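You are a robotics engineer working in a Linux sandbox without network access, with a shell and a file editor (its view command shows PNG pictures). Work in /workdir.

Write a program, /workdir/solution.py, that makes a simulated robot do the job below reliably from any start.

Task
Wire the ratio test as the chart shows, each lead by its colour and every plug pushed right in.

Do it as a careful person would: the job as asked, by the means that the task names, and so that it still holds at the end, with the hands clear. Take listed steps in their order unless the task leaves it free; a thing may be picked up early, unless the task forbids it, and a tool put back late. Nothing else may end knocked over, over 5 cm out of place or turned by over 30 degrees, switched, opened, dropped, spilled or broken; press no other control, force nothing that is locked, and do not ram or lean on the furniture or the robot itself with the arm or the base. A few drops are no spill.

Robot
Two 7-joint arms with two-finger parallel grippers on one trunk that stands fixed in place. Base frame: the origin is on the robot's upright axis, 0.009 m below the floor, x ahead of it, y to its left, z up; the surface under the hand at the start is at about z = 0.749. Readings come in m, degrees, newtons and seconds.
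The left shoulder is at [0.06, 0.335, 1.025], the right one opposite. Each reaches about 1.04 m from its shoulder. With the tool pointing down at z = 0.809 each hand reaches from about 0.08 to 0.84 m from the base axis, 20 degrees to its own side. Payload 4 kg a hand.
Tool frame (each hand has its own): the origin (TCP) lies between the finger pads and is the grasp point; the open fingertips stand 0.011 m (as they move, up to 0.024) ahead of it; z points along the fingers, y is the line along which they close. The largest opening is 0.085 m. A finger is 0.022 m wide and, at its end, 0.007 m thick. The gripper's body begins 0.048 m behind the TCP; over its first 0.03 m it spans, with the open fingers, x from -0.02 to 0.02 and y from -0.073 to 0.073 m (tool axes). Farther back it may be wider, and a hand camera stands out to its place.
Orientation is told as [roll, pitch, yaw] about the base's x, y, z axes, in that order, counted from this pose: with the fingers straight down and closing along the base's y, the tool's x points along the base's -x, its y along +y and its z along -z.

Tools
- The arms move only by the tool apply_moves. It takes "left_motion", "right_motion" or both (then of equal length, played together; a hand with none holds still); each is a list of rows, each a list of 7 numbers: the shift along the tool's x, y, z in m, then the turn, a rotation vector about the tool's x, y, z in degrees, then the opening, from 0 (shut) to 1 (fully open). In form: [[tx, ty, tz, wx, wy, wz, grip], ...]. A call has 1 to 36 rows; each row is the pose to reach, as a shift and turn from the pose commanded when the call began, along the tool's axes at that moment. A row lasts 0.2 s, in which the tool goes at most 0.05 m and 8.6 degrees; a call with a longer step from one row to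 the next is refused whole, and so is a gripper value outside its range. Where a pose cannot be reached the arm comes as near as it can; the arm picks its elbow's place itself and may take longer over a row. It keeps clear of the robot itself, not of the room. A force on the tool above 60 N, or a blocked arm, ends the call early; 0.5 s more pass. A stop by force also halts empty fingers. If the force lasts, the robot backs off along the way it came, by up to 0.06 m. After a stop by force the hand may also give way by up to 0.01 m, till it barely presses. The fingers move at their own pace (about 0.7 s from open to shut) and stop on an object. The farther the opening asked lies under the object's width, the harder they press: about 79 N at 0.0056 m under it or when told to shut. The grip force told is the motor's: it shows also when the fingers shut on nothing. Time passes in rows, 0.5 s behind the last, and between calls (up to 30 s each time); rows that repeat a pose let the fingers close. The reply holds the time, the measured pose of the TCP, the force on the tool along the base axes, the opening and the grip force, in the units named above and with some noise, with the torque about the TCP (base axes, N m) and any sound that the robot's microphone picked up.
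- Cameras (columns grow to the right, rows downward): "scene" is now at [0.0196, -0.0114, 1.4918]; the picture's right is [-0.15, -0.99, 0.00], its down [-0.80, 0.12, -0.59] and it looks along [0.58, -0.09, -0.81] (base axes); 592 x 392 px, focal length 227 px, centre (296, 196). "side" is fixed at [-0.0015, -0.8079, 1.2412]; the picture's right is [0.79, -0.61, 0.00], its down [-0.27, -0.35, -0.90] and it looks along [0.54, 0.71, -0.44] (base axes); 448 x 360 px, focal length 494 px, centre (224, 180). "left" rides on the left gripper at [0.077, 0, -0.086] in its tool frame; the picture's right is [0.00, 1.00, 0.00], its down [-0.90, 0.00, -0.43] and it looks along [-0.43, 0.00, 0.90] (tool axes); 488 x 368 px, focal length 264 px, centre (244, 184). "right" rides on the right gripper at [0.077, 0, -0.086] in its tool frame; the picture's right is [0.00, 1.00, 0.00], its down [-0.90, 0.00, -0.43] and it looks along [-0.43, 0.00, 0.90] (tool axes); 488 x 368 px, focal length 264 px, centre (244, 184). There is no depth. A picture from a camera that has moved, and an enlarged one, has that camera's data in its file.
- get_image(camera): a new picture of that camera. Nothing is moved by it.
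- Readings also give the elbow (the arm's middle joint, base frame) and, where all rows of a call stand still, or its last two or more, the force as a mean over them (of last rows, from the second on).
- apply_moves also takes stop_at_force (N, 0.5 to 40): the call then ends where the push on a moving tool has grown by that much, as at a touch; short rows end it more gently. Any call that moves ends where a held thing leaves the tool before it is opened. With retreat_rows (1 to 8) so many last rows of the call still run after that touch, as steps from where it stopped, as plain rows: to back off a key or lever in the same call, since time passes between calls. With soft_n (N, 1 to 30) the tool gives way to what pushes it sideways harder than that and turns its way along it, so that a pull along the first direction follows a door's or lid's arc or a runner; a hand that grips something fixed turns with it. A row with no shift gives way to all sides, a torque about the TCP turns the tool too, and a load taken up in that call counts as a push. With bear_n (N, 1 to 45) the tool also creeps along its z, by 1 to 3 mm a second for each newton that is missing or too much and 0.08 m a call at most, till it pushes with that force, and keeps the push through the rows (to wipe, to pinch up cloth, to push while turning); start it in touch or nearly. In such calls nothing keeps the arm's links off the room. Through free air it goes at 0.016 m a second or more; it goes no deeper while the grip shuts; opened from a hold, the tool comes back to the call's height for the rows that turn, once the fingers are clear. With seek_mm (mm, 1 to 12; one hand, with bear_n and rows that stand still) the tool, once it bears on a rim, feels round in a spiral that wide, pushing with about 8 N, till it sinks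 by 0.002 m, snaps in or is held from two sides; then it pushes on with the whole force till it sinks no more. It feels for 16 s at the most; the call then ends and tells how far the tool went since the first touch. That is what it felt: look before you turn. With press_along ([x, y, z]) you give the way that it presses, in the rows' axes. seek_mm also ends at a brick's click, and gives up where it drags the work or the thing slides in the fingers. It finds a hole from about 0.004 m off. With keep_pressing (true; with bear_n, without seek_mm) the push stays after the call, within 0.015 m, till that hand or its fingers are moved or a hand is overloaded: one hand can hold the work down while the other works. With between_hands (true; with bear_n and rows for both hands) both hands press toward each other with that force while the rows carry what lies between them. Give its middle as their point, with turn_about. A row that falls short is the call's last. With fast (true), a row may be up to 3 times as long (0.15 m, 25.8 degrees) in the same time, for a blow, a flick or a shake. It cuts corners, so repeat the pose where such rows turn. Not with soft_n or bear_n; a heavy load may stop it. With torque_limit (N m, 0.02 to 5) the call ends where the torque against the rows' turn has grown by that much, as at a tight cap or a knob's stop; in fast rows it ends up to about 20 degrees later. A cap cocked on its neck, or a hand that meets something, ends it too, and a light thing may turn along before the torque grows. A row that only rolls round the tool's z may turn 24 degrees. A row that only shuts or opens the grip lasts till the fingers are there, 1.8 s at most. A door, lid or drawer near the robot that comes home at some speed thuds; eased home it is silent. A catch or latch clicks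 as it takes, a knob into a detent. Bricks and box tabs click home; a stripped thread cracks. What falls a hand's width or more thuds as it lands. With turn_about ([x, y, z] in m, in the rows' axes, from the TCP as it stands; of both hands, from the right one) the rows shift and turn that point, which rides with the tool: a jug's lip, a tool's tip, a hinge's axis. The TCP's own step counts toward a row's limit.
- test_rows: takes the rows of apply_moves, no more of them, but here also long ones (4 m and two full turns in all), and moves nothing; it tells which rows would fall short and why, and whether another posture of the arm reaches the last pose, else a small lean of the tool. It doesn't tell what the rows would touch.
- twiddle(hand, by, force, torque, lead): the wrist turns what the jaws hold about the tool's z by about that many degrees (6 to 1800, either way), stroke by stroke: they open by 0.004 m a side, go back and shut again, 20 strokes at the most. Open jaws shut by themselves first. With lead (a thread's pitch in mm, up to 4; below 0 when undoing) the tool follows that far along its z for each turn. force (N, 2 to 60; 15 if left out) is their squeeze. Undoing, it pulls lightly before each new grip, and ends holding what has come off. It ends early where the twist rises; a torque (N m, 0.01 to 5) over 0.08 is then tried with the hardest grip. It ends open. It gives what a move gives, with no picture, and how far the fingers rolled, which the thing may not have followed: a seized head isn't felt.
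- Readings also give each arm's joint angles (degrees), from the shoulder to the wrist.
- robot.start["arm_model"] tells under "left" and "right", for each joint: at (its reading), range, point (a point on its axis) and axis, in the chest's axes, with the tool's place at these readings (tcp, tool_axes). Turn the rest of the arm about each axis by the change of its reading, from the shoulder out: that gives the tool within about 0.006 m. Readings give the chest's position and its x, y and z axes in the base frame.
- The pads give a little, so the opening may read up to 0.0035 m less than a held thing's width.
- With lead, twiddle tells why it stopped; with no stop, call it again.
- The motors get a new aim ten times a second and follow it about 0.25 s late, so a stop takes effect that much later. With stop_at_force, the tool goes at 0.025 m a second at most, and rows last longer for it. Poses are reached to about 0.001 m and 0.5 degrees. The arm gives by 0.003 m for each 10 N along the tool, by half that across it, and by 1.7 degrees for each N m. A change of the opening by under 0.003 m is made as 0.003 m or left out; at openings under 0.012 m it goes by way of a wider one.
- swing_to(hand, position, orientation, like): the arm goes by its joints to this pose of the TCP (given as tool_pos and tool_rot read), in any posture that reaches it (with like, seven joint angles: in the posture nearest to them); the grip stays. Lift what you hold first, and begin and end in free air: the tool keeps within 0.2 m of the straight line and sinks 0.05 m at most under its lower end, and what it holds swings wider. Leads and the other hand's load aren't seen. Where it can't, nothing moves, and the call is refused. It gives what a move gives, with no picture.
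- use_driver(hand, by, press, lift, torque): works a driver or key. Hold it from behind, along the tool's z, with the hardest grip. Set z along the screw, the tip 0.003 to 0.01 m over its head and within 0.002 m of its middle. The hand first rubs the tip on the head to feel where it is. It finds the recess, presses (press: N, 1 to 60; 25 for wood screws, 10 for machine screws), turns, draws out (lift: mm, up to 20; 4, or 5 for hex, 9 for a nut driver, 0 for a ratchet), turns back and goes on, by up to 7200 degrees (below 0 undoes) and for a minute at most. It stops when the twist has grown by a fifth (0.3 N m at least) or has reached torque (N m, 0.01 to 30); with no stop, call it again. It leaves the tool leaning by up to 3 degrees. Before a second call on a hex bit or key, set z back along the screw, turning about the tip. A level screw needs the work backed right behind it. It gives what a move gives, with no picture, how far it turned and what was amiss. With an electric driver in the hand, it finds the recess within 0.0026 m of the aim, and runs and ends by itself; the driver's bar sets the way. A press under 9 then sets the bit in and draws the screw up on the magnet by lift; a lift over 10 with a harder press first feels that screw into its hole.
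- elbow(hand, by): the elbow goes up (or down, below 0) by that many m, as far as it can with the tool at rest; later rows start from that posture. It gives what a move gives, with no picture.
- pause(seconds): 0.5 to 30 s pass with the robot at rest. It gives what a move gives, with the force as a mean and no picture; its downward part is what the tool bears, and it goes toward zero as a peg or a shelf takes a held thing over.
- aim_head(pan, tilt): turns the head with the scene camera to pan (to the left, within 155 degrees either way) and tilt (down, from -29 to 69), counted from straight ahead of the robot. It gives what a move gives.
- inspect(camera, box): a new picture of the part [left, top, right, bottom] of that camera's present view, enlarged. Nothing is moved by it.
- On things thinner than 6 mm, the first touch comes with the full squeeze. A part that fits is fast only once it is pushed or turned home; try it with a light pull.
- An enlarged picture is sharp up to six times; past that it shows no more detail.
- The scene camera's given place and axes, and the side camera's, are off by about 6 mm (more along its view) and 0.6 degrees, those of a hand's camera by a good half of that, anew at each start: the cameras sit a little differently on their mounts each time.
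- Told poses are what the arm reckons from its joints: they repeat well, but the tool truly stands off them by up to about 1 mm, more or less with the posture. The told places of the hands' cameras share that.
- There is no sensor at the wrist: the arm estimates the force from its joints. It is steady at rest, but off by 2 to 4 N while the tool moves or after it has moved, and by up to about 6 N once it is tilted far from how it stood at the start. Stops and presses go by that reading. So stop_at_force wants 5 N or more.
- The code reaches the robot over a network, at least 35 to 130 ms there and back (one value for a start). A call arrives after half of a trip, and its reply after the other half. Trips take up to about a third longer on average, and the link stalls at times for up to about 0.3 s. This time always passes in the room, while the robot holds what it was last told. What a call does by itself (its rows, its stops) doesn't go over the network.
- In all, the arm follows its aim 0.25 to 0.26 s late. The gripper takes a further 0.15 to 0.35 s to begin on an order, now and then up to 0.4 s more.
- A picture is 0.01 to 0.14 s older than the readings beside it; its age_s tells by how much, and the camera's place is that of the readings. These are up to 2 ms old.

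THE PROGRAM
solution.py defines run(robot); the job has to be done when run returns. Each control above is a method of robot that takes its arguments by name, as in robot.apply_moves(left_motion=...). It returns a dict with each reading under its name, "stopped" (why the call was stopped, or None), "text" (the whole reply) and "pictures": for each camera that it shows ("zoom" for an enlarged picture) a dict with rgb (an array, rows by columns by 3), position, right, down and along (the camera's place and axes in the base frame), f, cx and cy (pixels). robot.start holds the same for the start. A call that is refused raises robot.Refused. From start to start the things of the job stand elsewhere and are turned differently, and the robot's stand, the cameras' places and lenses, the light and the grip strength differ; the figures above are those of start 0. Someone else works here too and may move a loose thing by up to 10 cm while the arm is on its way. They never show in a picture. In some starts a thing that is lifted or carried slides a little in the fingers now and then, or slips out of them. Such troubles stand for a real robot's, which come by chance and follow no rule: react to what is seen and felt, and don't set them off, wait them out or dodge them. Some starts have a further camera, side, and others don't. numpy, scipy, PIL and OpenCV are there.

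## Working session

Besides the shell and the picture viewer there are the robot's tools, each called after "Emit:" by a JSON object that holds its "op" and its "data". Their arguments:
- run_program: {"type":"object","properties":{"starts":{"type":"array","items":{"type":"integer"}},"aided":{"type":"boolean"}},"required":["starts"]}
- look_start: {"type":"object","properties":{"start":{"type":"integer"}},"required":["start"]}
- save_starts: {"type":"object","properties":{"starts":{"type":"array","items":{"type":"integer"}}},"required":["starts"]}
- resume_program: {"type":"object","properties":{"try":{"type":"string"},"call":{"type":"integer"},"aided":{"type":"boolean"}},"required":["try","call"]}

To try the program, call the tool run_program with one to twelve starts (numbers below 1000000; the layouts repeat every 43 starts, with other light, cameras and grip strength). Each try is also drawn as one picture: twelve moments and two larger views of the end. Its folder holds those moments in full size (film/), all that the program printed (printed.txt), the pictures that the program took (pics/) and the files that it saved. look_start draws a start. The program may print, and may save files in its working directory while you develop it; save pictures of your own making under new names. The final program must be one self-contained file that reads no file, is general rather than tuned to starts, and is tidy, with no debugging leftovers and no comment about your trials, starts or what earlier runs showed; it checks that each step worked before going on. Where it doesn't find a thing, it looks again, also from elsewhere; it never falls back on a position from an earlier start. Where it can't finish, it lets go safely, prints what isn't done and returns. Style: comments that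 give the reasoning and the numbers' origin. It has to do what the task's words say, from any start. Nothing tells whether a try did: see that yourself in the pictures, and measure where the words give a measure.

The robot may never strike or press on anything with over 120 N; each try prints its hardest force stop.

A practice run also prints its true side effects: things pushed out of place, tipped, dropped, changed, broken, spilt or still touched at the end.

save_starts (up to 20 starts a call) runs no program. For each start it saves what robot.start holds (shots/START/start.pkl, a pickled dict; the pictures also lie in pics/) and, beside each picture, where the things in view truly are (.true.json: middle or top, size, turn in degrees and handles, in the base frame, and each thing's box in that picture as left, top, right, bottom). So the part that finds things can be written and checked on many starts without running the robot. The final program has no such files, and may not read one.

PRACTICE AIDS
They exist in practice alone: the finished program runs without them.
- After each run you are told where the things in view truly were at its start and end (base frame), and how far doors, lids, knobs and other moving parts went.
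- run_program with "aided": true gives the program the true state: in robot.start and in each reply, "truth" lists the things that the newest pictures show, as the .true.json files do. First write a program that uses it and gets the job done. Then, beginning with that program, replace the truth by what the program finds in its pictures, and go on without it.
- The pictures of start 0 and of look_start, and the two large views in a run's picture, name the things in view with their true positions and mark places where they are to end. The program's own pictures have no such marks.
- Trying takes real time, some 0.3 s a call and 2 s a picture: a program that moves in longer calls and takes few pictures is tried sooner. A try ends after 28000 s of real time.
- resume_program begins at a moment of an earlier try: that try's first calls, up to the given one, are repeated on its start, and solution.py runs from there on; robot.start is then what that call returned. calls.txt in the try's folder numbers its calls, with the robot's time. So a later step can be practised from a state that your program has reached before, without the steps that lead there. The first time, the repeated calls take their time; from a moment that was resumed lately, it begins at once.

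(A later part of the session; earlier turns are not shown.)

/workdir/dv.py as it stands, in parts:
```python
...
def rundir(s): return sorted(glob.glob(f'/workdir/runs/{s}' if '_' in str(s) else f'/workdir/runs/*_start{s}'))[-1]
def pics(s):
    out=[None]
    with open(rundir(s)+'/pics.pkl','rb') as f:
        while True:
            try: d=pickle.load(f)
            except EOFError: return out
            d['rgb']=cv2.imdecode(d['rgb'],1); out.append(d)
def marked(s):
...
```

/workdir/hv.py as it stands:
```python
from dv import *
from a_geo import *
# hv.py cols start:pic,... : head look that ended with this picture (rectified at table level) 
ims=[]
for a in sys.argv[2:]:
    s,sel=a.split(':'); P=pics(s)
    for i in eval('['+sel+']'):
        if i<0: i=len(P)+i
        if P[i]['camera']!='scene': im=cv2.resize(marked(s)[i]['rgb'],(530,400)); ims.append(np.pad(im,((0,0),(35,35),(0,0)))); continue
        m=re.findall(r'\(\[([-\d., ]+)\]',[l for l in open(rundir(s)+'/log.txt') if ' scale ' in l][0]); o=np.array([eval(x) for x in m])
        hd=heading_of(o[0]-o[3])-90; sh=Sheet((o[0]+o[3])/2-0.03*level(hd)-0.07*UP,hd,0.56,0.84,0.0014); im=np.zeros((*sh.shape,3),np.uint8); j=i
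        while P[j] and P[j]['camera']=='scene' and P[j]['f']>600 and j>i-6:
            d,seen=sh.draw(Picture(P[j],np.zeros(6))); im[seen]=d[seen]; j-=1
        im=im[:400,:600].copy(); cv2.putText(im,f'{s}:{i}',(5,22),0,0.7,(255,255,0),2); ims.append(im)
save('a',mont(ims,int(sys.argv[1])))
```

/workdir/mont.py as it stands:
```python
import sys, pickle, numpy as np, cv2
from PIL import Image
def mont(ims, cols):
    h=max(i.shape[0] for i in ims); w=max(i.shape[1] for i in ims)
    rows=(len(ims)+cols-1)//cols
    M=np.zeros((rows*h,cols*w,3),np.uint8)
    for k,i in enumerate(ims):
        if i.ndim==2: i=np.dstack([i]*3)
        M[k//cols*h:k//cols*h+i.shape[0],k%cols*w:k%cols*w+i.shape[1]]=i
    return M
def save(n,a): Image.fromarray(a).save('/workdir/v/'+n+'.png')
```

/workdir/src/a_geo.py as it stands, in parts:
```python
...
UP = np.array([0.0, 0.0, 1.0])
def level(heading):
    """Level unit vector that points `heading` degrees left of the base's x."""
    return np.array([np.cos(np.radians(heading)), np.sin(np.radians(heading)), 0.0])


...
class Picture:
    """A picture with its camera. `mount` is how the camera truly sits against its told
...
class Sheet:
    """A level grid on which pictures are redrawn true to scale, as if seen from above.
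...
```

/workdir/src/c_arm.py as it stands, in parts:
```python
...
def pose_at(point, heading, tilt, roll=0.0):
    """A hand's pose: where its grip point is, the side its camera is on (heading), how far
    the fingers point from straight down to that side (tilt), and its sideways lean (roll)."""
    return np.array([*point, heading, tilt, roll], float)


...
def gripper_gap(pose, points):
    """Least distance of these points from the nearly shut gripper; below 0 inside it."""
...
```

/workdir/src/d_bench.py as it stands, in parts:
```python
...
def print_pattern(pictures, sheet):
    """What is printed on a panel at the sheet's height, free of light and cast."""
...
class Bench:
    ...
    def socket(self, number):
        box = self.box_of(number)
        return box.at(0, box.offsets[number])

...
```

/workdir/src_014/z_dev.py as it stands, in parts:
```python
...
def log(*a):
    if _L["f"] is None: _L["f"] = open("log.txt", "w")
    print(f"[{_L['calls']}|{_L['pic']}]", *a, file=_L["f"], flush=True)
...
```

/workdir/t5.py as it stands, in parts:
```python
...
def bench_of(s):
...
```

Emit:
{"op": "run_program", "data": {"starts": [5,1,3,6,7,8,9,10]}}

```text
start 5: the program ran to its end; ended at 66 s after 49 calls; force stops 0; side effects: none; picture: runs/016_start5/film.png
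truly, at the start (base frame, m): red lead middle [0.398, -0.112, 0.745]; red plug middle [0.416, 0.113, 0.748], turned -3.0 degrees; red plug middle [0.385, -0.337, 0.748], turned -5.0 degrees; black lead middle [0.334, -0.034, 0.744]; black plug middle [0.346, 0.165, 0.748], turned -47.0 degrees; black plug middle [0.303, -0.232, 0.748], turned -38.0 degrees; yellow lead middle [0.456, -0.125, 0.744]; yellow plug middle [0.454, 0.121, 0.748], turned -174.0 degrees; yellow plug middle [0.451, -0.364, 0.748], turned -11.0 degrees; blue lead middle [0.388, -0.015, 0.745]; blue plug middle [0.418, 0.207, 0.748], turned -12.0 degrees; blue plug middle [0.368, -0.239, 0.748], turned 174.0 degrees; white lead middle [0.484, -0.034, 0.744]; white plug middle [0.505, 0.172, 0.748], turned -6.0 degrees; white plug middle [0.462, -0.241, 0.748], turned -6.0 degrees; transformer under test middle [0.556, -0.363, 0.793], turned -91.0 degrees
truly, at the end (base frame, m): red lead middle [0.398, -0.112, 0.745]; red plug middle [0.416, 0.113, 0.748], turned -3.0 degrees; red plug middle [0.385, -0.337, 0.748], turned -5.0 degrees; black lead middle [0.334, -0.034, 0.744]; black plug middle [0.346, 0.165, 0.748], turned -47.0 degrees; black plug middle [0.303, -0.232, 0.748], turned -38.0 degrees; yellow lead middle [0.456, -0.125, 0.744]; yellow plug middle [0.454, 0.121, 0.748], turned -174.0 degrees; yellow plug middle [0.451, -0.364, 0.748], turned -11.0 degrees; blue lead middle [0.388, -0.015, 0.745]; blue plug middle [0.418, 0.207, 0.748], turned -12.0 degrees; blue plug middle [0.368, -0.239, 0.748], turned 174.0 degrees; white lead middle [0.484, -0.034, 0.744]; white plug middle [0.505, 0.172, 0.748], turned -6.0 degrees; white plug middle [0.462, -0.241, 0.748], turned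 -6.0 degrees; rating plate middle [0.626, 0.649, 0.759], turned -95.0 degrees
Traceback (most recent call last):
  File "solution.py", line 1454, in run
    try: _run(_Tap(robot))
         ~~~~^^^^^^^^^^^^^
  File "solution.py", line 1423, in run
    Job(robot).work()
    ~~~~~~~~~~~~~~~^^
  File "solution.py", line 1405, in work
    bench.survey()
    ~~~~~~~~~~~~^^
  File "solution.py", line 774, in survey
    raise Trouble("the views of the sockets don't agree")
<run_path>.Trouble: the views of the sockets don't agree

start 1: the program ran to its end; ended at 1489 s after 987 calls; force stops 0; side effects: none; picture: runs/016_start1/film.png
truly, at the start (base frame, m): red lead middle [0.403, -0.061, 0.74]; red plug middle [0.48, 0.152, 0.741], turned -115.0 degrees; red plug middle [0.334, -0.277, 0.74], turned -18.0 degrees; black lead middle [0.445, 0.115, 0.737]; black plug middle [0.539, 0.322, 0.74], turned 156.0 degrees; black plug middle [0.355, -0.094, 0.74], turned -24.0 degrees; yellow lead middle [0.511, -0.127, 0.74]; yellow plug middle [0.474, 0.097, 0.74], turned 7.0 degrees; yellow plug middle [0.464, -0.347, 0.74], turned 143.0 degrees; blue lead middle [0.436, 0.05, 0.74]; blue plug middle [0.48, 0.263, 0.74], turned -23.0 degrees; blue plug middle [0.432, -0.17, 0.74], turned -164.0 degrees; white lead middle [0.506, -0.037, 0.737]; white plug middle [0.547, 0.166, 0.74], turned -12.0 degrees; white plug middle [0.459, -0.238, 0.74], turned 166.0 degrees; burden box middle [0.603, -0.159, 0.768], turned -90.0 degrees
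truly, at the end (base frame, m): red lead middle [0.622, 0.137, 0.846]; red plug middle [0.63, 0.258, 0.826], turned 32.0 degrees; red plug middle [0.608, 0.104, 0.816], turned -157.0 degrees; black lead middle [0.602, 0.056, 0.857]; black plug middle [0.621, 0.217, 0.826], turned -151.0 degrees; black plug middle [0.597, 0.063, 0.816], turned -167.0 degrees; yellow lead middle [0.494, -0.102, 0.779]; yellow plug middle [0.583, 0.004, 0.816], turned -38.0 degrees; yellow plug middle [0.42, -0.266, 0.74], turned 141.0 degrees; blue lead middle [0.585, -0.169, 0.855]; blue plug middle [0.578, -0.179, 0.816], turned -133.0 degrees; blue plug middle [0.578, -0.328, 0.826], turned -176.0 degrees; white lead middle [0.638, -0.079, 0.883]; white plug middle [0.573, -0.037, 0.816], turned 55.0 degrees; white plug middle [0.577, -0.138, 0.816], turned 149.0 degrees; resistor board middle [0.429, -0.796, 0.741], turned -100.0 degrees
8 seated; 15 extra

start 3: the program ran to its end; ended at 1325 s after 863 calls; force stops 0; side effects: none; picture: runs/016_start3/film.png
truly, at the start (base frame, m): red lead middle [0.456, -0.106, 0.735]; red plug middle [0.427, 0.104, 0.737], turned 178.0 degrees; red plug middle [0.436, -0.305, 0.737], turned -35.0 degrees; black lead middle [0.314, -0.105, 0.734]; black plug middle [0.393, 0.105, 0.737], turned -25.0 degrees; black plug middle [0.26, -0.31, 0.737], turned -165.0 degrees; yellow lead middle [0.433, -0.085, 0.734]; yellow plug middle [0.536, 0.138, 0.737], turned 159.0 degrees; yellow plug middle [0.388, -0.307, 0.737], turned -155.0 degrees; blue lead middle [0.355, -0.003, 0.733]; blue plug middle [0.409, 0.208, 0.737], turned 171.0 degrees; blue plug middle [0.332, -0.224, 0.737], turned -4.0 degrees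; white lead middle [0.474, -0.016, 0.733]; white plug middle [0.53, 0.166, 0.737], turned 154.0 degrees; white plug middle [0.442, -0.207, 0.737], turned -41.0 degrees; transformer under test middle [0.533, -0.368, 0.782], turned -103.0 degrees
truly, at the end (base frame, m): red lead middle [0.655, 0.067, 0.9]; red plug middle [0.603, 0.175, 0.821], turned -17.0 degrees; red plug middle [0.601, 0.029, 0.812], turned 105.0 degrees; black lead middle [0.663, 0.065, 0.864]; black plug middle [0.593, 0.135, 0.822], turned 31.0 degrees; black plug middle [0.595, -0.011, 0.812], turned -163.0 degrees; yellow lead middle [0.593, -0.19, 0.858]; yellow plug middle [0.585, -0.071, 0.812], turned 54.0 degrees; yellow plug middle [0.513, -0.342, 0.821], turned -158.0 degrees; blue lead middle [0.555, -0.363, 0.851]; blue plug middle [0.523, -0.248, 0.812], turned -58.0 degrees; blue plug middle [0.504, -0.382, 0.821], turned -164.0 degrees; white lead middle [0.618, -0.161, 0.852]; white plug middle [0.578, -0.112, 0.812], turned 50.0 degrees; white plug middle [0.53, -0.208, 0.812], turned 176.0 degrees; transformer under test middle [0.533, -0.368, 0.782], turned -103.0 degrees
10 seated; 10 extra

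start 6: the program ran to its end; ended at 75 s after 50 calls; force stops 0; side effects: none; picture: runs/016_start6/film.png
truly, at the start (base frame, m): red lead middle [0.485, 0.039, 0.74]; red plug middle [0.469, 0.261, 0.744], turned 1.0 degrees; red plug middle [0.48, -0.181, 0.744], turned -16.0 degrees; black lead middle [0.374, 0.031, 0.738]; black plug middle [0.366, 0.214, 0.744], turned 139.0 degrees; black plug middle [0.422, -0.167, 0.744], turned -5.0 degrees; yellow lead middle [0.508, 0.023, 0.74]; yellow plug middle [0.507, 0.264, 0.744], turned 0.0 degrees; yellow plug middle [0.529, -0.218, 0.744], turned 5.0 degrees; blue lead middle [0.412, 0.079, 0.74]; blue plug middle [0.383, 0.302, 0.744], turned 10.0 degrees; blue plug middle [0.443, -0.145, 0.744], turned 5.0 degrees; white lead middle [0.529, 0.076, 0.74]; white plug middle [0.535, 0.274, 0.744], turned -2.0 degrees; white plug middle [0.59, -0.114, 0.744], turned 31.0 degrees; burden box middle [0.682, -0.088, 0.772], turned -93.0 degrees
truly, at the end (base frame, m): red lead middle [0.485, 0.039, 0.74]; red plug middle [0.469, 0.261, 0.744], turned 1.0 degrees; red plug middle [0.48, -0.181, 0.744], turned -16.0 degrees; black lead middle [0.374, 0.031, 0.738]; black plug middle [0.366, 0.214, 0.744], turned 139.0 degrees; black plug middle [0.422, -0.167, 0.744], turned -5.0 degrees; yellow lead middle [0.508, 0.023, 0.74]; yellow plug middle [0.507, 0.264, 0.744], turned 0.0 degrees; yellow plug middle [0.529, -0.218, 0.744], turned 5.0 degrees; blue lead middle [0.412, 0.079, 0.74]; blue plug middle [0.383, 0.302, 0.744], turned 10.0 degrees; blue plug middle [0.443, -0.145, 0.744], turned 5.0 degrees; white lead middle [0.529, 0.076, 0.74]; white plug middle [0.535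, 0.274, 0.744], turned -2.0 degrees; white plug middle [0.59, -0.114, 0.744], turned 31.0 degrees; rating plate middle [0.608, 0.789, 0.755], turned -87.0 degrees
Traceback (most recent call last):
  File "solution.py", line 1454, in run
    try: _run(_Tap(robot))
         ~~~~^^^^^^^^^^^^^
  File "solution.py", line 1423, in run
    Job(robot).work()
    ~~~~~~~~~~~~~~~^^
  File "solution.py", line 1405, in work
    bench.survey()
    ~~~~~~~~~~~~^^
  File "solution.py", line 774, in survey
    raise Trouble("the views of the sockets don't agree")
<run_path>.Trouble: the views of the sockets don't agree

start 7: the program ran to its end; ended at 1161 s after 787 calls; force stops 0; side effects: none; picture: runs/016_start7/film.png
truly, at the start (base frame, m): red lead middle [0.493, -0.034, 0.743]; red plug middle [0.416, 0.177, 0.75], turned 153.0 degrees; red plug middle [0.547, -0.254, 0.746], turned 13.0 degrees; black lead middle [0.45, 0.066, 0.742]; black plug middle [0.444, 0.292, 0.746], turned 1.0 degrees; black plug middle [0.456, -0.159, 0.746], turned 1.0 degrees; yellow lead middle [0.573, 0.027, 0.742]; yellow plug middle [0.563, 0.272, 0.746], turned 2.0 degrees; yellow plug middle [0.583, -0.219, 0.746], turned 2.0 degrees; blue lead middle [0.421, 0.1, 0.743]; blue plug middle [0.317, 0.285, 0.746], turned 27.0 degrees; blue plug middle [0.492, -0.11, 0.746], turned 15.0 degrees; white lead middle [0.539, 0.026, 0.743]; white plug middle [0.55, 0.216, 0.746], turned -177.0 degrees; white plug middle [0.621, -0.143, 0.746], turned 35.0 degrees; comparator middle [0.648, 0.125, 0.775], turned -86.0 degrees
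truly, at the end (base frame, m): red lead middle [0.635, 0.23, 0.843]; red plug middle [0.619, 0.329, 0.827], turned 145.0 degrees; red plug middle [0.615, 0.191, 0.818], turned -137.0 degrees; black lead middle [0.635, 0.142, 0.872]; black plug middle [0.635, 0.292, 0.827], turned 47.0 degrees; black plug middle [0.617, 0.152, 0.818], turned -139.0 degrees; yellow lead middle [0.632, -0.022, 0.795]; yellow plug middle [0.573, 0.187, 0.746], turned -5.0 degrees; yellow plug middle [0.692, -0.177, 0.827], turned 161.0 degrees; blue lead middle [0.668, -0.069, 0.868]; blue plug middle [0.685, -0.081, 0.818], turned 150.0 degrees; blue plug middle [0.694, -0.217, 0.827], turned -18.0 degrees; white lead middle [0.703, -0.009, 0.868]; white plug middle [0.624, 0.054, 0.818], turned 31.0 degrees; white plug middle [0.674, -0.044, 0.818], turned -48.0 degrees; rating plate middle [0.508, 0.802, 0.759], turned -79.0 degrees
9 seated; 14 extra

start 8: the program ran to its end; ended at 1217 s after 792 calls; force stops 0; side effects: none; picture: runs/016_start8/film.png
truly, at the start (base frame, m): red lead middle [0.391, -0.095, 0.742]; red plug middle [0.349, 0.113, 0.744], turned 30.0 degrees; red plug middle [0.356, -0.31, 0.744], turned -179.0 degrees; black lead middle [0.264, 0.04, 0.741]; black plug middle [0.295, 0.248, 0.744], turned -26.0 degrees; black plug middle [0.261, -0.166, 0.744], turned -136.0 degrees; yellow lead middle [0.397, -0.089, 0.741]; yellow plug middle [0.457, 0.145, 0.745], turned -42.0 degrees; yellow plug middle [0.395, -0.326, 0.744], turned -159.0 degrees; blue lead middle [0.331, -0.069, 0.74]; blue plug middle [0.316, 0.137, 0.744], turned -12.0 degrees; blue plug middle [0.282, -0.255, 0.744], turned -39.0 degrees; white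 lead middle [0.424, -0.024, 0.742]; white plug middle [0.404, 0.155, 0.745], turned -15.0 degrees; white plug middle [0.441, -0.208, 0.746], turned -95.0 degrees; burden box middle [0.519, -0.176, 0.772], turned -100.0 degrees
truly, at the end (base frame, m): red lead middle [0.528, 0.116, 0.847]; red plug middle [0.534, 0.247, 0.828], turned -21.0 degrees; red plug middle [0.52, 0.085, 0.818], turned -179.0 degrees; black lead middle [0.51, 0.169, 0.836]; black plug middle [0.524, 0.207, 0.828], turned 57.0 degrees; black plug middle [0.516, 0.044, 0.818], turned -172.0 degrees; yellow lead middle [0.571, -0.151, 0.879]; yellow plug middle [0.51, -0.015, 0.818], turned 1.0 degrees; yellow plug middle [0.514, -0.303, 0.828], turned -112.0 degrees; blue lead middle [0.512, -0.215, 0.852]; blue plug middle [0.49, -0.192, 0.818], turned -31.0 degrees; blue plug middle [0.524, -0.342, 0.828], turned 154.0 degrees; white lead middle [0.566, -0.123, 0.855]; white plug middle [0.506, -0.056, 0.818], turned -134.0 degrees; white plug middle [0.497, -0.152, 0.818], turned 161.0 degrees; rating plate middle [0.5, 0.697, 0.756], turned -89.0 degrees
9 seated; 11 extra

start 9: the program ran to its end; ended at 72 s after 51 calls; force stops 0; side effects: none; picture: runs/016_start9/film.png
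truly, at the start (base frame, m): red lead middle [0.473, -0.058, 0.743]; red plug middle [0.482, 0.158, 0.746], turned -157.0 degrees; red plug middle [0.457, -0.281, 0.746], turned -4.0 degrees; black lead middle [0.392, -0.047, 0.744]; black plug middle [0.387, 0.167, 0.746], turned -3.0 degrees; black plug middle [0.423, -0.263, 0.746], turned 173.0 degrees; yellow lead middle [0.508, -0.074, 0.743]; yellow plug middle [0.512, 0.168, 0.746], turned -5.0 degrees; yellow plug middle [0.493, -0.309, 0.746], turned -6.0 degrees; blue lead middle [0.427, -0.009, 0.743]; blue plug middle [0.412, 0.213, 0.746], turned -163.0 degrees; blue plug middle [0.404, -0.234, 0.746], turned -3.0 degrees; white lead middle [0.557, -0.097, 0.743]; white plug middle [0.537, 0.102, 0.746], turned 12.0 degrees; white plug middle [0.514, -0.289, 0.746], turned -19.0 degrees; transformer under test middle [0.637, -0.311, 0.788], turned -88.0 degrees
truly, at the end (base frame, m): red lead middle [0.473, -0.058, 0.743]; red plug middle [0.482, 0.158, 0.746], turned -157.0 degrees; red plug middle [0.457, -0.281, 0.746], turned -4.0 degrees; black lead middle [0.392, -0.047, 0.744]; black plug middle [0.387, 0.167, 0.746], turned -3.0 degrees; black plug middle [0.423, -0.263, 0.746], turned 173.0 degrees; yellow lead middle [0.508, -0.074, 0.743]; yellow plug middle [0.512, 0.168, 0.746], turned -5.0 degrees; yellow plug middle [0.493, -0.309, 0.746], turned -6.0 degrees; blue lead middle [0.427, -0.009, 0.743]; blue plug middle [0.412, 0.213, 0.746], turned -163.0 degrees; blue plug middle [0.404, -0.234, 0.746], turned -3.0 degrees; white lead middle [0.557, -0.097, 0.743]; white plug middle [0.537, 0.102, 0.746], turned 12.0 degrees; white plug middle [0.514, -0.289, 0.746], turned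 -19.0 degrees; resistor board middle [0.547, -0.819, 0.748], turned -94.0 degrees
Traceback (most recent call last):
  File "solution.py", line 1454, in run
    try: _run(_Tap(robot))
         ~~~~^^^^^^^^^^^^^
  File "solution.py", line 1423, in run
    Job(robot).work()
    ~~~~~~~~~~~~~~~^^
  File "solution.py", line 1405, in work
    bench.survey()
    ~~~~~~~~~~~~^^
  File "solution.py", line 774, in survey
    raise Trouble("the views of the sockets don't agree")
<run_path>.Trouble: the views of the sockets don't agree

start 10: the program ran to its end; ended at 906 s after 600 calls; force stops 0; side effects: none; picture: runs/016_start10/film.png
truly, at the start (base frame, m): red lead middle [0.379, -0.084, 0.747]; red plug middle [0.438, 0.132, 0.751], turned -17.0 degrees; red plug middle [0.346, -0.307, 0.751], turned -5.0 degrees; black lead middle [0.388, 0.082, 0.75]; black plug middle [0.403, 0.303, 0.75], turned -10.0 degrees; black plug middle [0.311, -0.121, 0.75], turned 156.0 degrees; yellow lead middle [0.419, -0.036, 0.747]; yellow plug middle [0.49, 0.198, 0.751], turned -37.0 degrees; yellow plug middle [0.395, -0.283, 0.751], turned -6.0 degrees; blue lead middle [0.354, 0.024, 0.752]; blue plug middle [0.358, 0.231, 0.75], turned 150.0 degrees; blue plug middle [0.321, -0.158, 0.75], turned -63.0 degrees; white lead middle [0.456, -0.031, 0.747]; white plug middle [0.549, 0.117, 0.751], turned 159.0 degrees; white plug middle [0.44, -0.222, 0.751], turned -7.0 degrees; transformer under test middle [0.569, -0.327, 0.796], turned -112.0 degrees
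truly, at the end (base frame, m): red lead middle [0.6, 0.105, 0.861]; red plug middle [0.637, 0.215, 0.836], turned 30.0 degrees; red plug middle [0.587, 0.085, 0.826], turned 179.0 degrees; black lead middle [0.669, 0.108, 0.913]; black plug middle [0.637, 0.173, 0.836], turned 22.0 degrees; black plug middle [0.579, 0.044, 0.826], turned 167.0 degrees; yellow lead middle [0.623, -0.163, 0.892]; yellow plug middle [0.568, -0.016, 0.826], turned 10.0 degrees; yellow plug middle [0.553, -0.298, 0.836], turned -154.0 degrees; blue lead middle [0.561, -0.317, 0.866]; blue plug middle [0.538, -0.193, 0.826], turned -55.0 degrees; blue plug middle [0.537, -0.336, 0.836], turned -160.0 degrees; white lead middle [0.542, -0.12, 0.934]; white plug middle [0.56, -0.057, 0.826], turned 4.0 degrees; white plug middle [0.549, -0.153, 0.826], turned 95.0 degrees; resistor board middle [0.405, -0.817, 0.752], turned -100.0 degrees
10 seated; 3 extra
```

```bash
cd /workdir; grep -H "rms px" runs/016_*/log.txt | cut -c10-; grep -c "" /dev/null; python3 sm.py 1:10:17 3 7 8 10 | cut -c1-230
```

```text
start1/log.txt:[52|19]  rms px 0.14 0.58 [5, 6, 7, 6, 4, 6, 6, 5, 6, 6, 6, 6]
start10/log.txt:[52|19]  rms px 0.54 3.01 [5, 6, 7, 6, 4, 5, 7, 6, 6, 4, 6, 6]
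start3/log.txt:[49|18]  rms px 0.13 0.57 [4, 6, 8, 5, 4, 7, 6, 6, 6, 5, 5]
start5/log.txt:[49|18]  rms px 0.13 0.78 [4, 6, 7, 6, 5, 6, 4, 6, 6, 5, 5]
start6/log.txt:[50|17]  rms px 0.29 1.14 [4, 6, 6, 6, 3, 4, 6, 6, 6, 6]
start7/log.txt:[50|19]  rms px 0.15 0.79 [5, 6, 7, 6, 5, 5, 7, 4, 6, 6, 6, 6]
start8/log.txt:[47|18]  rms px 0.2 1.69 [5, 6, 8, 6, 4, 7, 6, 6, 6, 5, 3]
start9/log.txt:[51|18]  rms px 0.25 0.88 [4, 6, 6, 6, 4, 8, 4, 6, 6, 6, 6]
0
== 016_start1 24
10 493|97 yellow 4 2.6 l [0.48 0.08 278.67 -15 0] -14 0.7 n[1 12] -8 0.8 t0.6/124 h[-1,3,-3] @-0.4 h[-1,3,-3] sunk 6.8 home 16.8!
11 539|104 yellow 8 -19.8 r [0.46 -0.33 64.33 -15 0] -31 1.0 n[-2 -15] 8 0.72 t-0.4/12 h[3,0,3] @7.1 h[10,0,3] lay [-0.03 0.02 0. ] !!the plug has slid too far in
12 579|111 yellow None -11.6 l [0.49 -0.2 -135.16 0 0] False 3.2 n[-3 5] -168 1.0 t-0.2/024 lay [-0.12 0.13 0. ]
13 604|116 yellow 8 -16.0 r [0.36 -0.19 82.17 -15 0] -31 1.1 n[1 -0] 2 0.74 t-0.1/12 h[4,0,5] @6.1 h[10,3,10] lay [0.02 0. 0. ] !!the plug has slid too far in
14 643|123 yellow 8 -14.0 r [0.38 -0.19 84 -15 0] -31 1.1 n[1 0] 0 0.77 t-0.2/124 !!stopped (right hand): the he
15 666|128 yellow 8 -12.0 r [0.38 -0.23 40.5 -15 0] -31 1.4 n[2 -1] 2 0.76 t-0.2/124 h[4,0,3] @6.1 h[10,0,3] lay [-0.01 0.01 0. ] !!the plug has slid too far in
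16 707|135 yellow None -5.8 r [0.51 -0.1 6.89 0 0] False 3.2 n[-2 0] 5 1.0 t-0.3/028 lay [-0.1 0.02 0. ] unseated 3
== 016_start3 20
0 53|22 red None 3.8 l [0.43 0.1 266.67 -15 0] False 3.2 n[0 1] 1 0.88 t0.1/117 lay [0. 0.09 0. ]
1 76|27 blue None 1.6 r [0.33 -0.22 86.67 -15 0] False 3.4 n[1 0] 0 0.86 t0.1/121 lay [ 0. -0.09 0. ]
2 98|32 black 3 5.5 l [0.26 -0.31 -74.67 0 0] -10 0.8 n[-1 -0] 0 0.77 t0.2/123 lay [0.14 0.05 0. ]
3 124|37 black None 6.5 l [0.35 0.05 239.75 0 0] False 3.2 n[2 1] 1 1.0 t-0.0/033 lay [ 0. -0.1 0. ]
8 323|70 yellow None 14.8 l [0.51 0.08 259.27 0 0] False 3.1 n[3 2] -1 1.0 t0.1/029 lay [-0.09 -0.07 0. ]
9 347|75 white 6 16.5 r [0.43 -0.22 48.83 0 0] -26 1.0 n[1 -0] 1 0.85 t0.2/121 lay [-0.04 0. 0. ]
13 497|101 yellow 8 -18.0 r [0.38 -0.3 87.67 -15 0] -45 1.5 n[1 0] 2 0.87 t0.1/117 !!it found no way there; nothi
14 518|106 yellow 8 -6.6 r [0.44 -0.28 204 0 4] -45 1.7 !!it isn't where it seemed to 
15 537|111 yellow 8 -4.8 r [0.39 -0.3 20.5 0 0] -45 1.8 n[-3 2] 14 0.86 t-0.3/121 h[-1,4,7] @-0.9 h[-2,4,6] sunk 0.2 sweep 0 h[-2,4,6] @-0.2 h[-2,4,6] sunk 0.1 sweep 180 h[-2,3,7] @-0.2 h[-2,3,7] sunk -0.0 sweep 30 h[0,2,6] @-1.0 
16 653|128 yellow 8 -7.8 l [0.38 -0.28 359.17 0 0] -45 1.8 n[-0 -1] 2 0.81 t-0.3/121 h[-6,5,-8] @6.0 h[-2,13,-12] lay [0. 0.02 0. ] !!the plug has slid too far in
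== 016_start7 23
2 145|37 white None 5.1 l [0.53 0.11 -142.41 0 0] False 3.2 n[2 0] -1 1.0 t0.6/031 lay [-0.09 -0.06 0. ]
3 169|42 white None 3.6 l [0.51 0.14 228.83 -15 0] False 3.2 n[0 -0] 1 0.88 t0.7/112 lay [-0.02 0.1 0. ]
8 367|75 blue 7 8.0 r [0.33 0.27 303.5 -15 0] 16 1.4 n[-0 0] 0 0.83 None !!there is no room for the fin
11 472|94 blue 9 -13.1 l [0.53 0.23 155.17 0 0] 12 1.2 n[-2 -5] -16 0.73 t1.0/109 lay [-0.05 -0.03 0. ] !!the held thing left the tool
12 496|99 blue 9 -2.2 l [0.55 0.23 127.17 0 0] 12 1.1 n[-2 -2] -15 0.78 t1.1/109 lay [-0.06 -0.04 0. ] !!the held thing left the tool
13 519|104 blue 9 -4.1 l [0.54 0.26 291.5 0 0] -28 1.2 n[-2 0] -13 0.69 t12.6/023 !!the fingers shut on nothing
14 538|109 blue None 7.8 l [0.55 0.24 116 0 0] False 3.3 n[-1 -2] -14 0.83 t1.0/112 lay [-0.07 -0.06 0. ] taut
15 564|114 blue 9 -5.1 l [0.51 0.24 320.5 0 0] -28 1.1 n[-3 -0] -10 0.77 t3.9/117 lay [-0.03 -0.02 0. ] taut
16 587|119 blue 9 1.9 l [0.5 0.23 325.83 0 0] -28 1.1 n[-2 -0] -7 0.82 t0.8/112 lay [-0.03 -0.02 0. ]
17 609|124 blue 9 -1.8 r [0.49 0.21 347.17 0 0] 4 1.0 n[-1 -0] -4 0.85 t0.8/112 lay [ 0. -0.02 0. ]
18 635|129 blue 9 5.2 r [0.49 0.2 357.33 0 0] 4 0.9 n[-1 -0] -4 0.84 t0.7/117 lay [-0.01 -0.02 0. ]
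19 661|134 blue 9 7.2 r [0.49 0.18 6.17 0 0] 4 0.8 n[-0 -0] -4 0.81 t0.7/12 lay [ 0. -0.02 0. ]
20 687|139 blue 9 9.2 r [0.49 0.17 15.5 0 0] 4 0.8 n[0 0] 0 0.82 t0.7/112 lay [ 0. -0.02 0. ]
21 713|144 blue 9 11.2 r [0.49 0.16 24.83 0 0] 4 0.8 n[0 1] 0 0.87 t0.7/112 lay [ 0. -0.03 0. ]
== 016_start8 21
1 92|29 black None 3.5 l [0.26 -0.16 133.83 -15 0] False 3.7 n[1 0] 0 0.82 t0.2/124 lay [ 0.06 -0.09 0. ]
3 158|41 black 3 4.9 r [0.32 -0.25 131.17 0 0] 18 1.8 n[-1 1] -1 0.86 t0.6/124 lay [ 0.08 -0.01 0. ]
5 221|53 yellow 4 8.0 l [0.46 0.14 240 -15 8] -14 1.0 n[-1 -3] 1 0.59 t0.3/116 lay [-0.06 0.06 0. ]
6 243|58 black 1 -16.0 l [0.27 0.12 355.5 -15 0] 26 2.3 n[0 -0] -1 0.64 t-0.0/116 !!it found no way there; nothi
7 266|63 black 1 -9.8 r [0.27 0.14 171.5 0 0] 34 1.7 n[-1 -1] -3 0.83 t0.5/12 lay [0.04 0.04 0. ]
8 292|68 black 1 -11.8 r [0.31 0.18 348 -15 0] 34 2.4 n[2 -1] -2 0.75 t0.7/116 h[0,3,-1] @1.9 h[2,3,-1] sunk 10.2 home 16.1! unseated 3
10 374|82 blue 9 -15.8 l [0.3 -0.27 -149.33 0 0] False 3.2 n[2 -0] 2 0.9 t0.4/116 lay [0. 0. 0.]
11 400|87 blue 9 -8.8 l [0.3 -0.27 -150.67 0 0] False 3.2 n[1 -0] 2 0.9 t0.2/116 lay [0. 0. 0.]
12 426|92 blue None -12.0 l [0.34 -0.25 25.09 0 0] False 3.7 n[-2 -0] 1 1.0 t-0.2/028 lay [0.02 0.1 0. ]
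13 452|97 blue 9 -9.8 r [0.32 -0.17 -152.5 0 0] 38 1.4 n[-0 -1] 2 0.83 t0.6/12 lay [0.02 0.02 0. ]
17 592|123 white None 5.2 l [0.41 -0.14 257.98 0 4] False 3.2 n[3 2] -3 1.0 t-0.5/032 lay [-0.1 0.04 0. ]
19 656|135 white 5 -13.1 l [0.43 0.11 309.33 0 0] -22 1.0 n[-3 -0] -9 0.83 t0.2/124 lay [-0.04 0. 0. ]
== 016_start10 13
6 346|71 red 2 0.0 r [0.35 -0.3 85.67 -15 0] 21 1.5 n[2 1] 0 0.88 t-0.3/128 !!stopped (right hand): the he
9 450|90 white None 4.8 l [0.49 0.04 -172.15 0 0] False 3.2 n[2 0] -1 1.0 t-0.2/032 lay [-0.12 -0.01 0. ]
11 531|104 white 6 -18.0 r [0.43 -0.22 103.5 -15 0] -17 0.8 n[1 1] 1 0.87 t-0.3/12 h[0,2,0] !!the plug has slid too far in
```

```bash
cd /workdir && python3 hv.py 3 3:22,111 7:94,139,-1 8:123; cp v/a.png v/b.png; python3 dv.py 8 0.6 "1:pin[20:24]" "3:pin[-22:-18]" >/dev/null; python3 - <<'E'
import sys; sys.argv=['']
from dv import *
ims=[]
for s,I in ((1,(106,107,118,119)),(3,(113,114,116,130,131))):
    P=marked(s); ims+=[cv2.resize(P[i]['rgb'][:,134:354],None,fx=.8,fy=.8) for i in I]
save('a',mont(ims,9))
E
grep -B3 "TROUBLE stopped\|TROUBLE the plug has slid" runs/016_start10/log.txt | cut -c1-220; grep -B3 "TROUBLE it found no" runs/016_start{3,8}/log.txt -h | cut -c1-200
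```

```text
[356|72]    touch -0.3 0.0128
[357|72]   mv r 3 [  0.346  -0.302   0.795  85.6   -15.      0.   ] err [ 0.5  0.5 -1.5  0.1  0.  -0. ] F [-0.3 -0.3  1.4] 0.0128 [ -9  34 -41 129  51  46  14]   532.8
[358|72]   swing r [  0.35  -0.3    0.86  74.26 -11.91 -10.77] [ -5  17 -35 132  40  42  13] off 2.0 F [-0.3 -0.5  1.3] 0.0 stopped (right hand): the held thing left the tool; the commanded pose is now the measured one 5
[358|72] TROUBLE stopped (right hand): the held thing left the tool; the commanded pose is now the measured one
--
[547|105]   swing r [  0.55  -0.15   0.9  -16.37  75.1   -0.26] [ 64  50  12 130 -72 -66  -2] off 1.0 F [-1.7  3.3  0.7] 0.0023  825.8
[548|105]   mv r 6 [  0.552  -0.154   0.869 -16.509  75.      0.   ] err [-0.6 -0.   0.4  0.2  0.   0.2] F [-1.5  1.3  0.8] 0.0023 [ 64  55  12 129 -70 -67  -7]   827.5
[549|106]    held [-0.   1.9  0. ] 0.0 []
[549|106] TROUBLE the plug has slid too far in the fingers
[507|102]    touch 0.1 0.0117
[508|102]   mv r 3 [  0.381  -0.301   0.782  89.    -14.9     0.   ] err [ 0.5 -0.4 -2.1  0.  -0.1  0. ] F [-0.9 -1.1 -1.8] 0.0117 [ 31  31  15 126  13  29  60]   782.0
[509|102]   swing r [ 0.38 -0.3   0.84 31.13 13.36 -8.76] [ 28  12  24 140 -15  13  42] off 3.0 F [-2.   0.3 -0.1] 0.0117  784.5
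[509|102] TROUBLE it found no way there; nothing moved
--
[255|59]   mv l 3 [  0.268   0.121   0.789 354.7   -14.7     0.   ] err [-0.6  0.2 -1.2  0.  -0.  -0.1] F [ 1.7 -0.8  0.7] 0.0116 [ 16  35 -28 121  11  40 -45]   387.6
[256|59]   swing l [  0.27   0.12   0.85 365.    -2.63  -8.69] [ 19  14 -20 133  -7  30 -36] off 1.0 F [-1.2 -1.5 -0.8] 0.0116  389.3
[257|59]   swing l [  0.36   0.16   0.88 390.46   8.26 -22.98] [ 23   6   0 140 -32  12 -25] off 5.0 F [ 0.2 -1.  -0.5] 0.0116  391.3
[257|59] TROUBLE it found no way there; nothing moved
```

View /workdir/v/b.png

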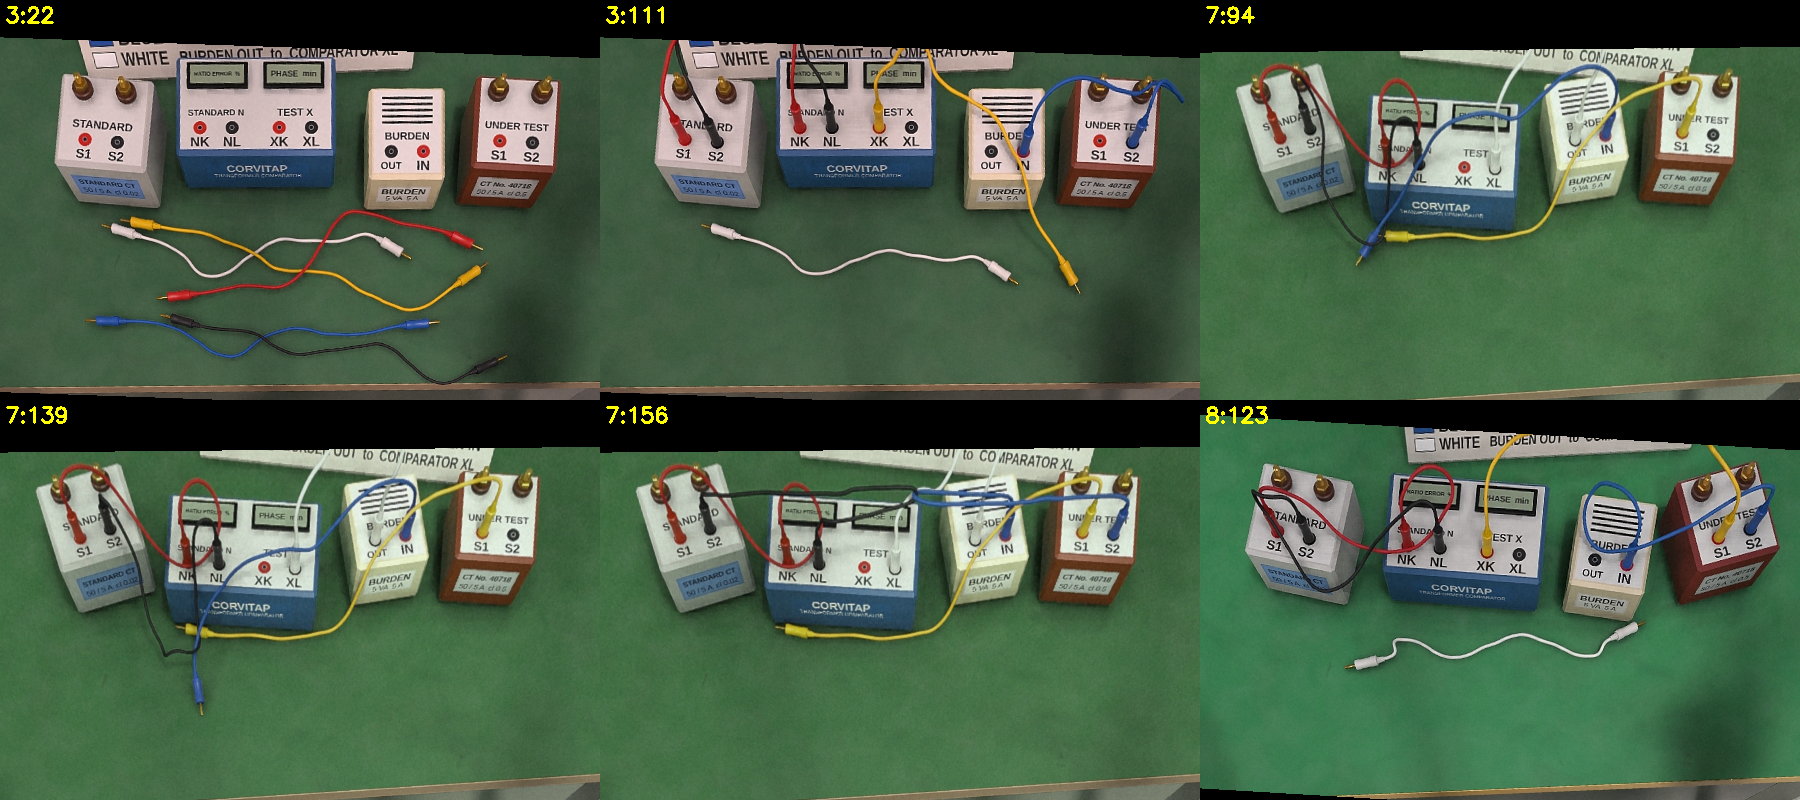

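View /workdir/v/a.png

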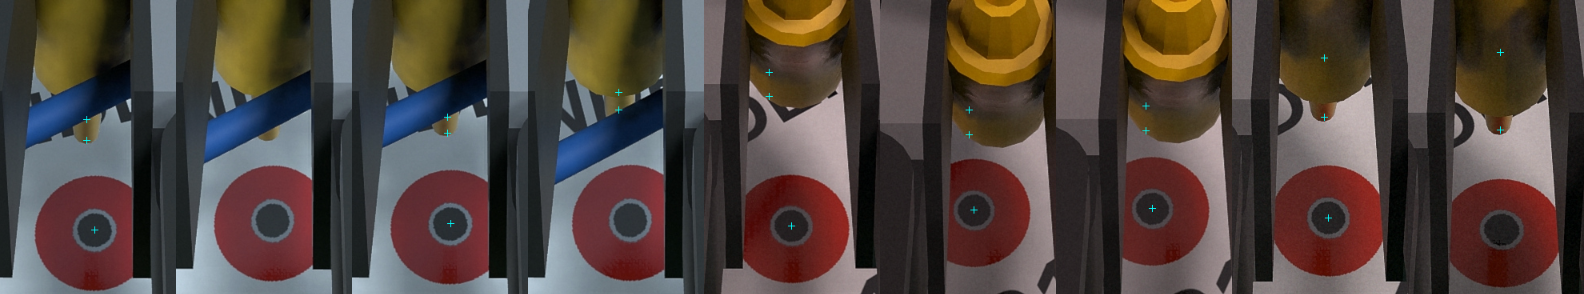

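```bash
cd /workdir && grep "^\[53|22\]" runs/016_start3/log.txt | grep -v follow | cut -c8-170 | paste -sd' ' | sed 's/  */ /g'; python3 sm.py 7:0:11 | cut -c1-60; cat > t9.py <<'E'
from t5 import *
builtins.log=lambda *a:None
b=bench_of('016_start1'); b.seated={7:0}
print([round(gripper_gap(pose_at(b.socket(8)+0.041*UP+0.012*level(-31),-31,75),np.array([b.socket(7)+u*UP]))*1e3) for u in (.03,.04,.05,.06,.07)])
# empty-socket correlation
for s in ('016_start1','016_start8','016_start7','016_start3','016_start10'):
    b=bench_of(s); P=pics(s); L=open(rundir(s)+'/log.txt').read(); E=sorted({int(x) for x in re.findall(r'\|(\d+)\]    follow \(0',L)})
    def pat(i):
        n=0
        while P[i-n]['camera']=='scene' and n<E[0]-int(re.search(r'\|(\d+)\]  scale',L)[1]): n+=1
        ps=[Picture(P[j],b.mounts['scene']) for j in range(i-n+1,i+1)]
        return [print_pattern(ps,Sheet(b.socket(k)+0.004*level(b.heading),0,0.026,0.026,0.001)).ravel() for k in range(10)]
    p0=pat(E[0]); C=np.array([[np.corrcoef(a,c)[0,1] for a,c in zip(p0,pat(i))] for i in E[1:]])
    print(s,'end',C[-1].round(2),'hist',np.histogram(C,np.arange(.5,1.01,.05))[0])
E
python3 t9.py
```

```text
 red [([0.426, 0.097], 87, 0.85)] covered 0 0 covered 0 0 covered 0 0 covered 0 0 covered 0 0 covered 0 0 covered 0 0 covered 0 0 covered 0 0 covered 0 0 covered 0 0 covered 0 0 covered 0 0 covered 0 0 covered 0 0 covered 0 0 covered 0 0 covered 0 0 covered 0 0 black [([0.39, 0.099], 64, 0.86)] covered 1 0 covered 1 0 covered 1 0 covered 1 0 covered 1 0 covered 1 0 covered 1 0 covered 1 0 covered 1 0 covered 1 0 covered 1 0 covered 1 0 covered 1 0 covered 1 0 covered 1 0 covered 1 0 covered 1 0 covered 1 0 covered 1 0 covered 1 0 covered 1 0 covered 1 0 covered 1 0 covered 1 0 yellow [([0.534, 0.133], 69, 0.7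), ([0.481, 0.007], -121, 0.46), ([0.402, -0.139], 48, 0.43)] covered 2 0 covered 2 0 covered 2 0 covered 2 0 covered 2 0 covered 2 0 covered 2 0 covered 2 0 covered 2 0 covered 2 0 covered 2 0 covered 2 0 covered 2 0 covered 2 0 covered 2 0 covered 2 0 covered 2 0 covered 2 0 covered 2 0 covered 2 0 covered 2 0 covered 2 0 covered 2 0 covered 2 0 covered 2 0 covered 2 0 covered 2 0 covered 2 0 covered 2 0 covered 2 0 blue [([0.409, 0.201], 80, 0.86), ([0.333, -0.189], -88, 0.38)] covered 3 1 covered 3 1 white [([0.528, 0.16], 64, 0.83)] covered 4 1 covered 4 1 covered 4 1 covered 4 1 covered 4 1 covered 4 1 covered 4 1 covered 4 1 covered 4 1 covered 4 1 covered 4 1 covered 4 1 covered 4 1 covered 4 1 covered 4 1 covered 4 1 covered 4 1 covered 4 1 covered 4 1 covered 4 1 covered 4 1 covered 4 1 plan red None 3.8 l [ 0.43 0.1 266.67 -15. 0. ] False 3.2
== 016_start7 23
0 54|23 red 2 1.3 r [0.54 -0.25 102.67 -15 0] 28 1.1 n[0 1] 
1 100|30 red 0 -11.2 l [0.43 0.16 316.5 0 0] 32 0.7 n[-1 1] 
2 145|37 white None 5.1 l [0.53 0.11 -142.41 0 0] False 3.2 
3 169|42 white None 3.6 l [0.51 0.14 228.83 -15 0] False 3.2
4 192|47 white 5 1.4 l [0.49 0.24 248.5 -15 0] 4 0.7 n[1 0] 
5 236|54 white 6 -16.0 r [0.6 -0.13 149.83 -15 0] 16 0.9 n[-
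6 279|61 black 3 8.0 r [0.45 -0.15 92.5 -15 0] 20 1.0 n[1 -0
7 324|68 yellow 8 2.0 r [0.58 -0.21 91.5 -15 0] 4 0.7 n[-0 1
8 367|75 blue 7 8.0 r [0.33 0.27 303.5 -15 0] 16 1.4 n[-0 0]
9 384|80 black 1 8.0 l [0.44 0.26 271.5 -15 0] 24 0.7 n[1 1]
10 428|87 blue 7 0.7 l [0.49 0.32 55.5 -15 0] 32 1.2 n[1 1] 
[33, 32, 30, 29, 27]
016_start1 end [0.61 0.58 0.5  0.73 0.45 0.39 0.46 0.72 0.98 0.71] hist [12 13 18  4 60  1  0  0  0 68]
016_start8 end [0.73 0.76 0.48 0.72 0.28 0.31 0.23 0.72 0.63 0.78] hist [ 2  0  5  1 42 27  2  2  3 99]
016_start7 end [0.71 0.66 0.41 0.66 1.   0.44 0.44 0.65 0.66 0.72] hist [ 4 11 30 19 23  3  2  0  1 78]
016_start3 end [0.74 0.72 0.75 0.7  0.35 0.29 0.41 0.7  0.47 0.67] hist [  0   0   0  31  47   0   0   0   1 107]
016_start10 end [0.71 0.68 0.54 0.68 0.41 0.27 0.38 0.7  0.55 0.71] hist [13  5  0 20 24  0  0  0  0 51]
```

```bash
cd /workdir && awk '/^\[55[4-9]|^\[56[0-6]/' runs/016_start1/log.txt | grep -v "MARK\|ring" | sed -E 's/ +/ /g' | cut -c1-190; python3 hv.py 2 1:104,111
```

```text
[554|105] swing r [ 0.54 -0.28 0.89 -19.12 58.57 -6.33] [ 46 34 14 140 -59 -49 10] off 1.0 F [-0.4 -1.6 -2.7] 0.012 841.6
[555|105] swing r [ 0.59 -0.29 0.9 -30.57 75.1 -0.23] [ 47 50 12 130 -70 -66 -2] off 1.0 F [-1.6 -2.4 -3.4] 0.012 843.3
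[556|105] mv r 6 [ 0.59 -0.289 0.868 -30.735 75. 0. ] err [ 0.7 0.1 1. 0. -0.2 0.2] F [-1.3 -1.9 -1.4] 0.012 [ 48 55 13 129 -68 -66 -7] 845.1
[557|106] pin 0.81 245 154 242.4 175 149
[557|106] held [3.4 0.4 3.3] -0.3 [ 0.3 -1.6]
[558|106] mv r 3 [ 0.598 -0.294 0.861 -30.735 71.715 0. ] err [-0.7 1.9 0.8 0.1 0.4 0.1] F [-2.6 -1. 1.4] 0.012 [ 46 54 13 128 -66 -63 -5] 846.5
[559|106] mv r 12 [ 0.598 -0.293 0.838 -30.615 72.1 0.092] err [-0.3 -0.2 21.3 -0.2 0.2 -0.1] F [-2.2 -0.7 0.4] 0.012 [ 46 54 13 128 -67 -63 -6] stopped in row 5 (right hand): the force on t
[559|106] NOTE at 7.1
[560|106] mv r 1 [ 0.597 -0.293 0.867 -30.8 72.3 0. ] err [ 0.3 -1.7 -1.7 0. -0.4 -0. ] F [-0.8 -1.1 -2.4] 0.012 [ 46 53 13 128 -67 -62 -5] 848.8
[561|106] mv r 3 [ 0.591 -0.29 0.872 -30.735 71.715 0. ] err [ 0.2 -0. 0.5 -0.1 -0. 0.3] F [-1.6 -4.8 -2.9] 0.012 [ 47 51 13 129 -68 -62 -4] 850.0
[562|107] held [10.4 0.4 2.7] -0.3 [0.3]
[563|107] mv r 5 [ 0.592 -0.29 0.912 -30.856 71.703 0.345] err [ 0.4 -0.2 0.1 -0. 0. 0. ] F [-1.1 -2.5 -3. ] 0.012 [ 47 44 14 130 -70 -60 3] 851.7
[564|107] swing r [ 0.54 -0.28 0.9 -17.76 55.6 -5.63] [ 44 29 16 139 -58 -42 14] off 1.0 F [ 1.3 -3. -1.2] 0.012 853.3
[565|107] swing r [ 0.5 -0.28 0.89 -2.51 39.18 -3.34] [ 34 14 20 140 -42 -14 26] off 2.0 F [ 2.1 -1.7 -1.2] 0.012 855.5
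[566|107] swing r [ 0.46 -0.34 0.84 33.73 8.96 -10.67] [ 20 21 23 125 -10 23 44] off 1.0 F [ 1.1 1.5 -1.5] 0.012 858.3
```

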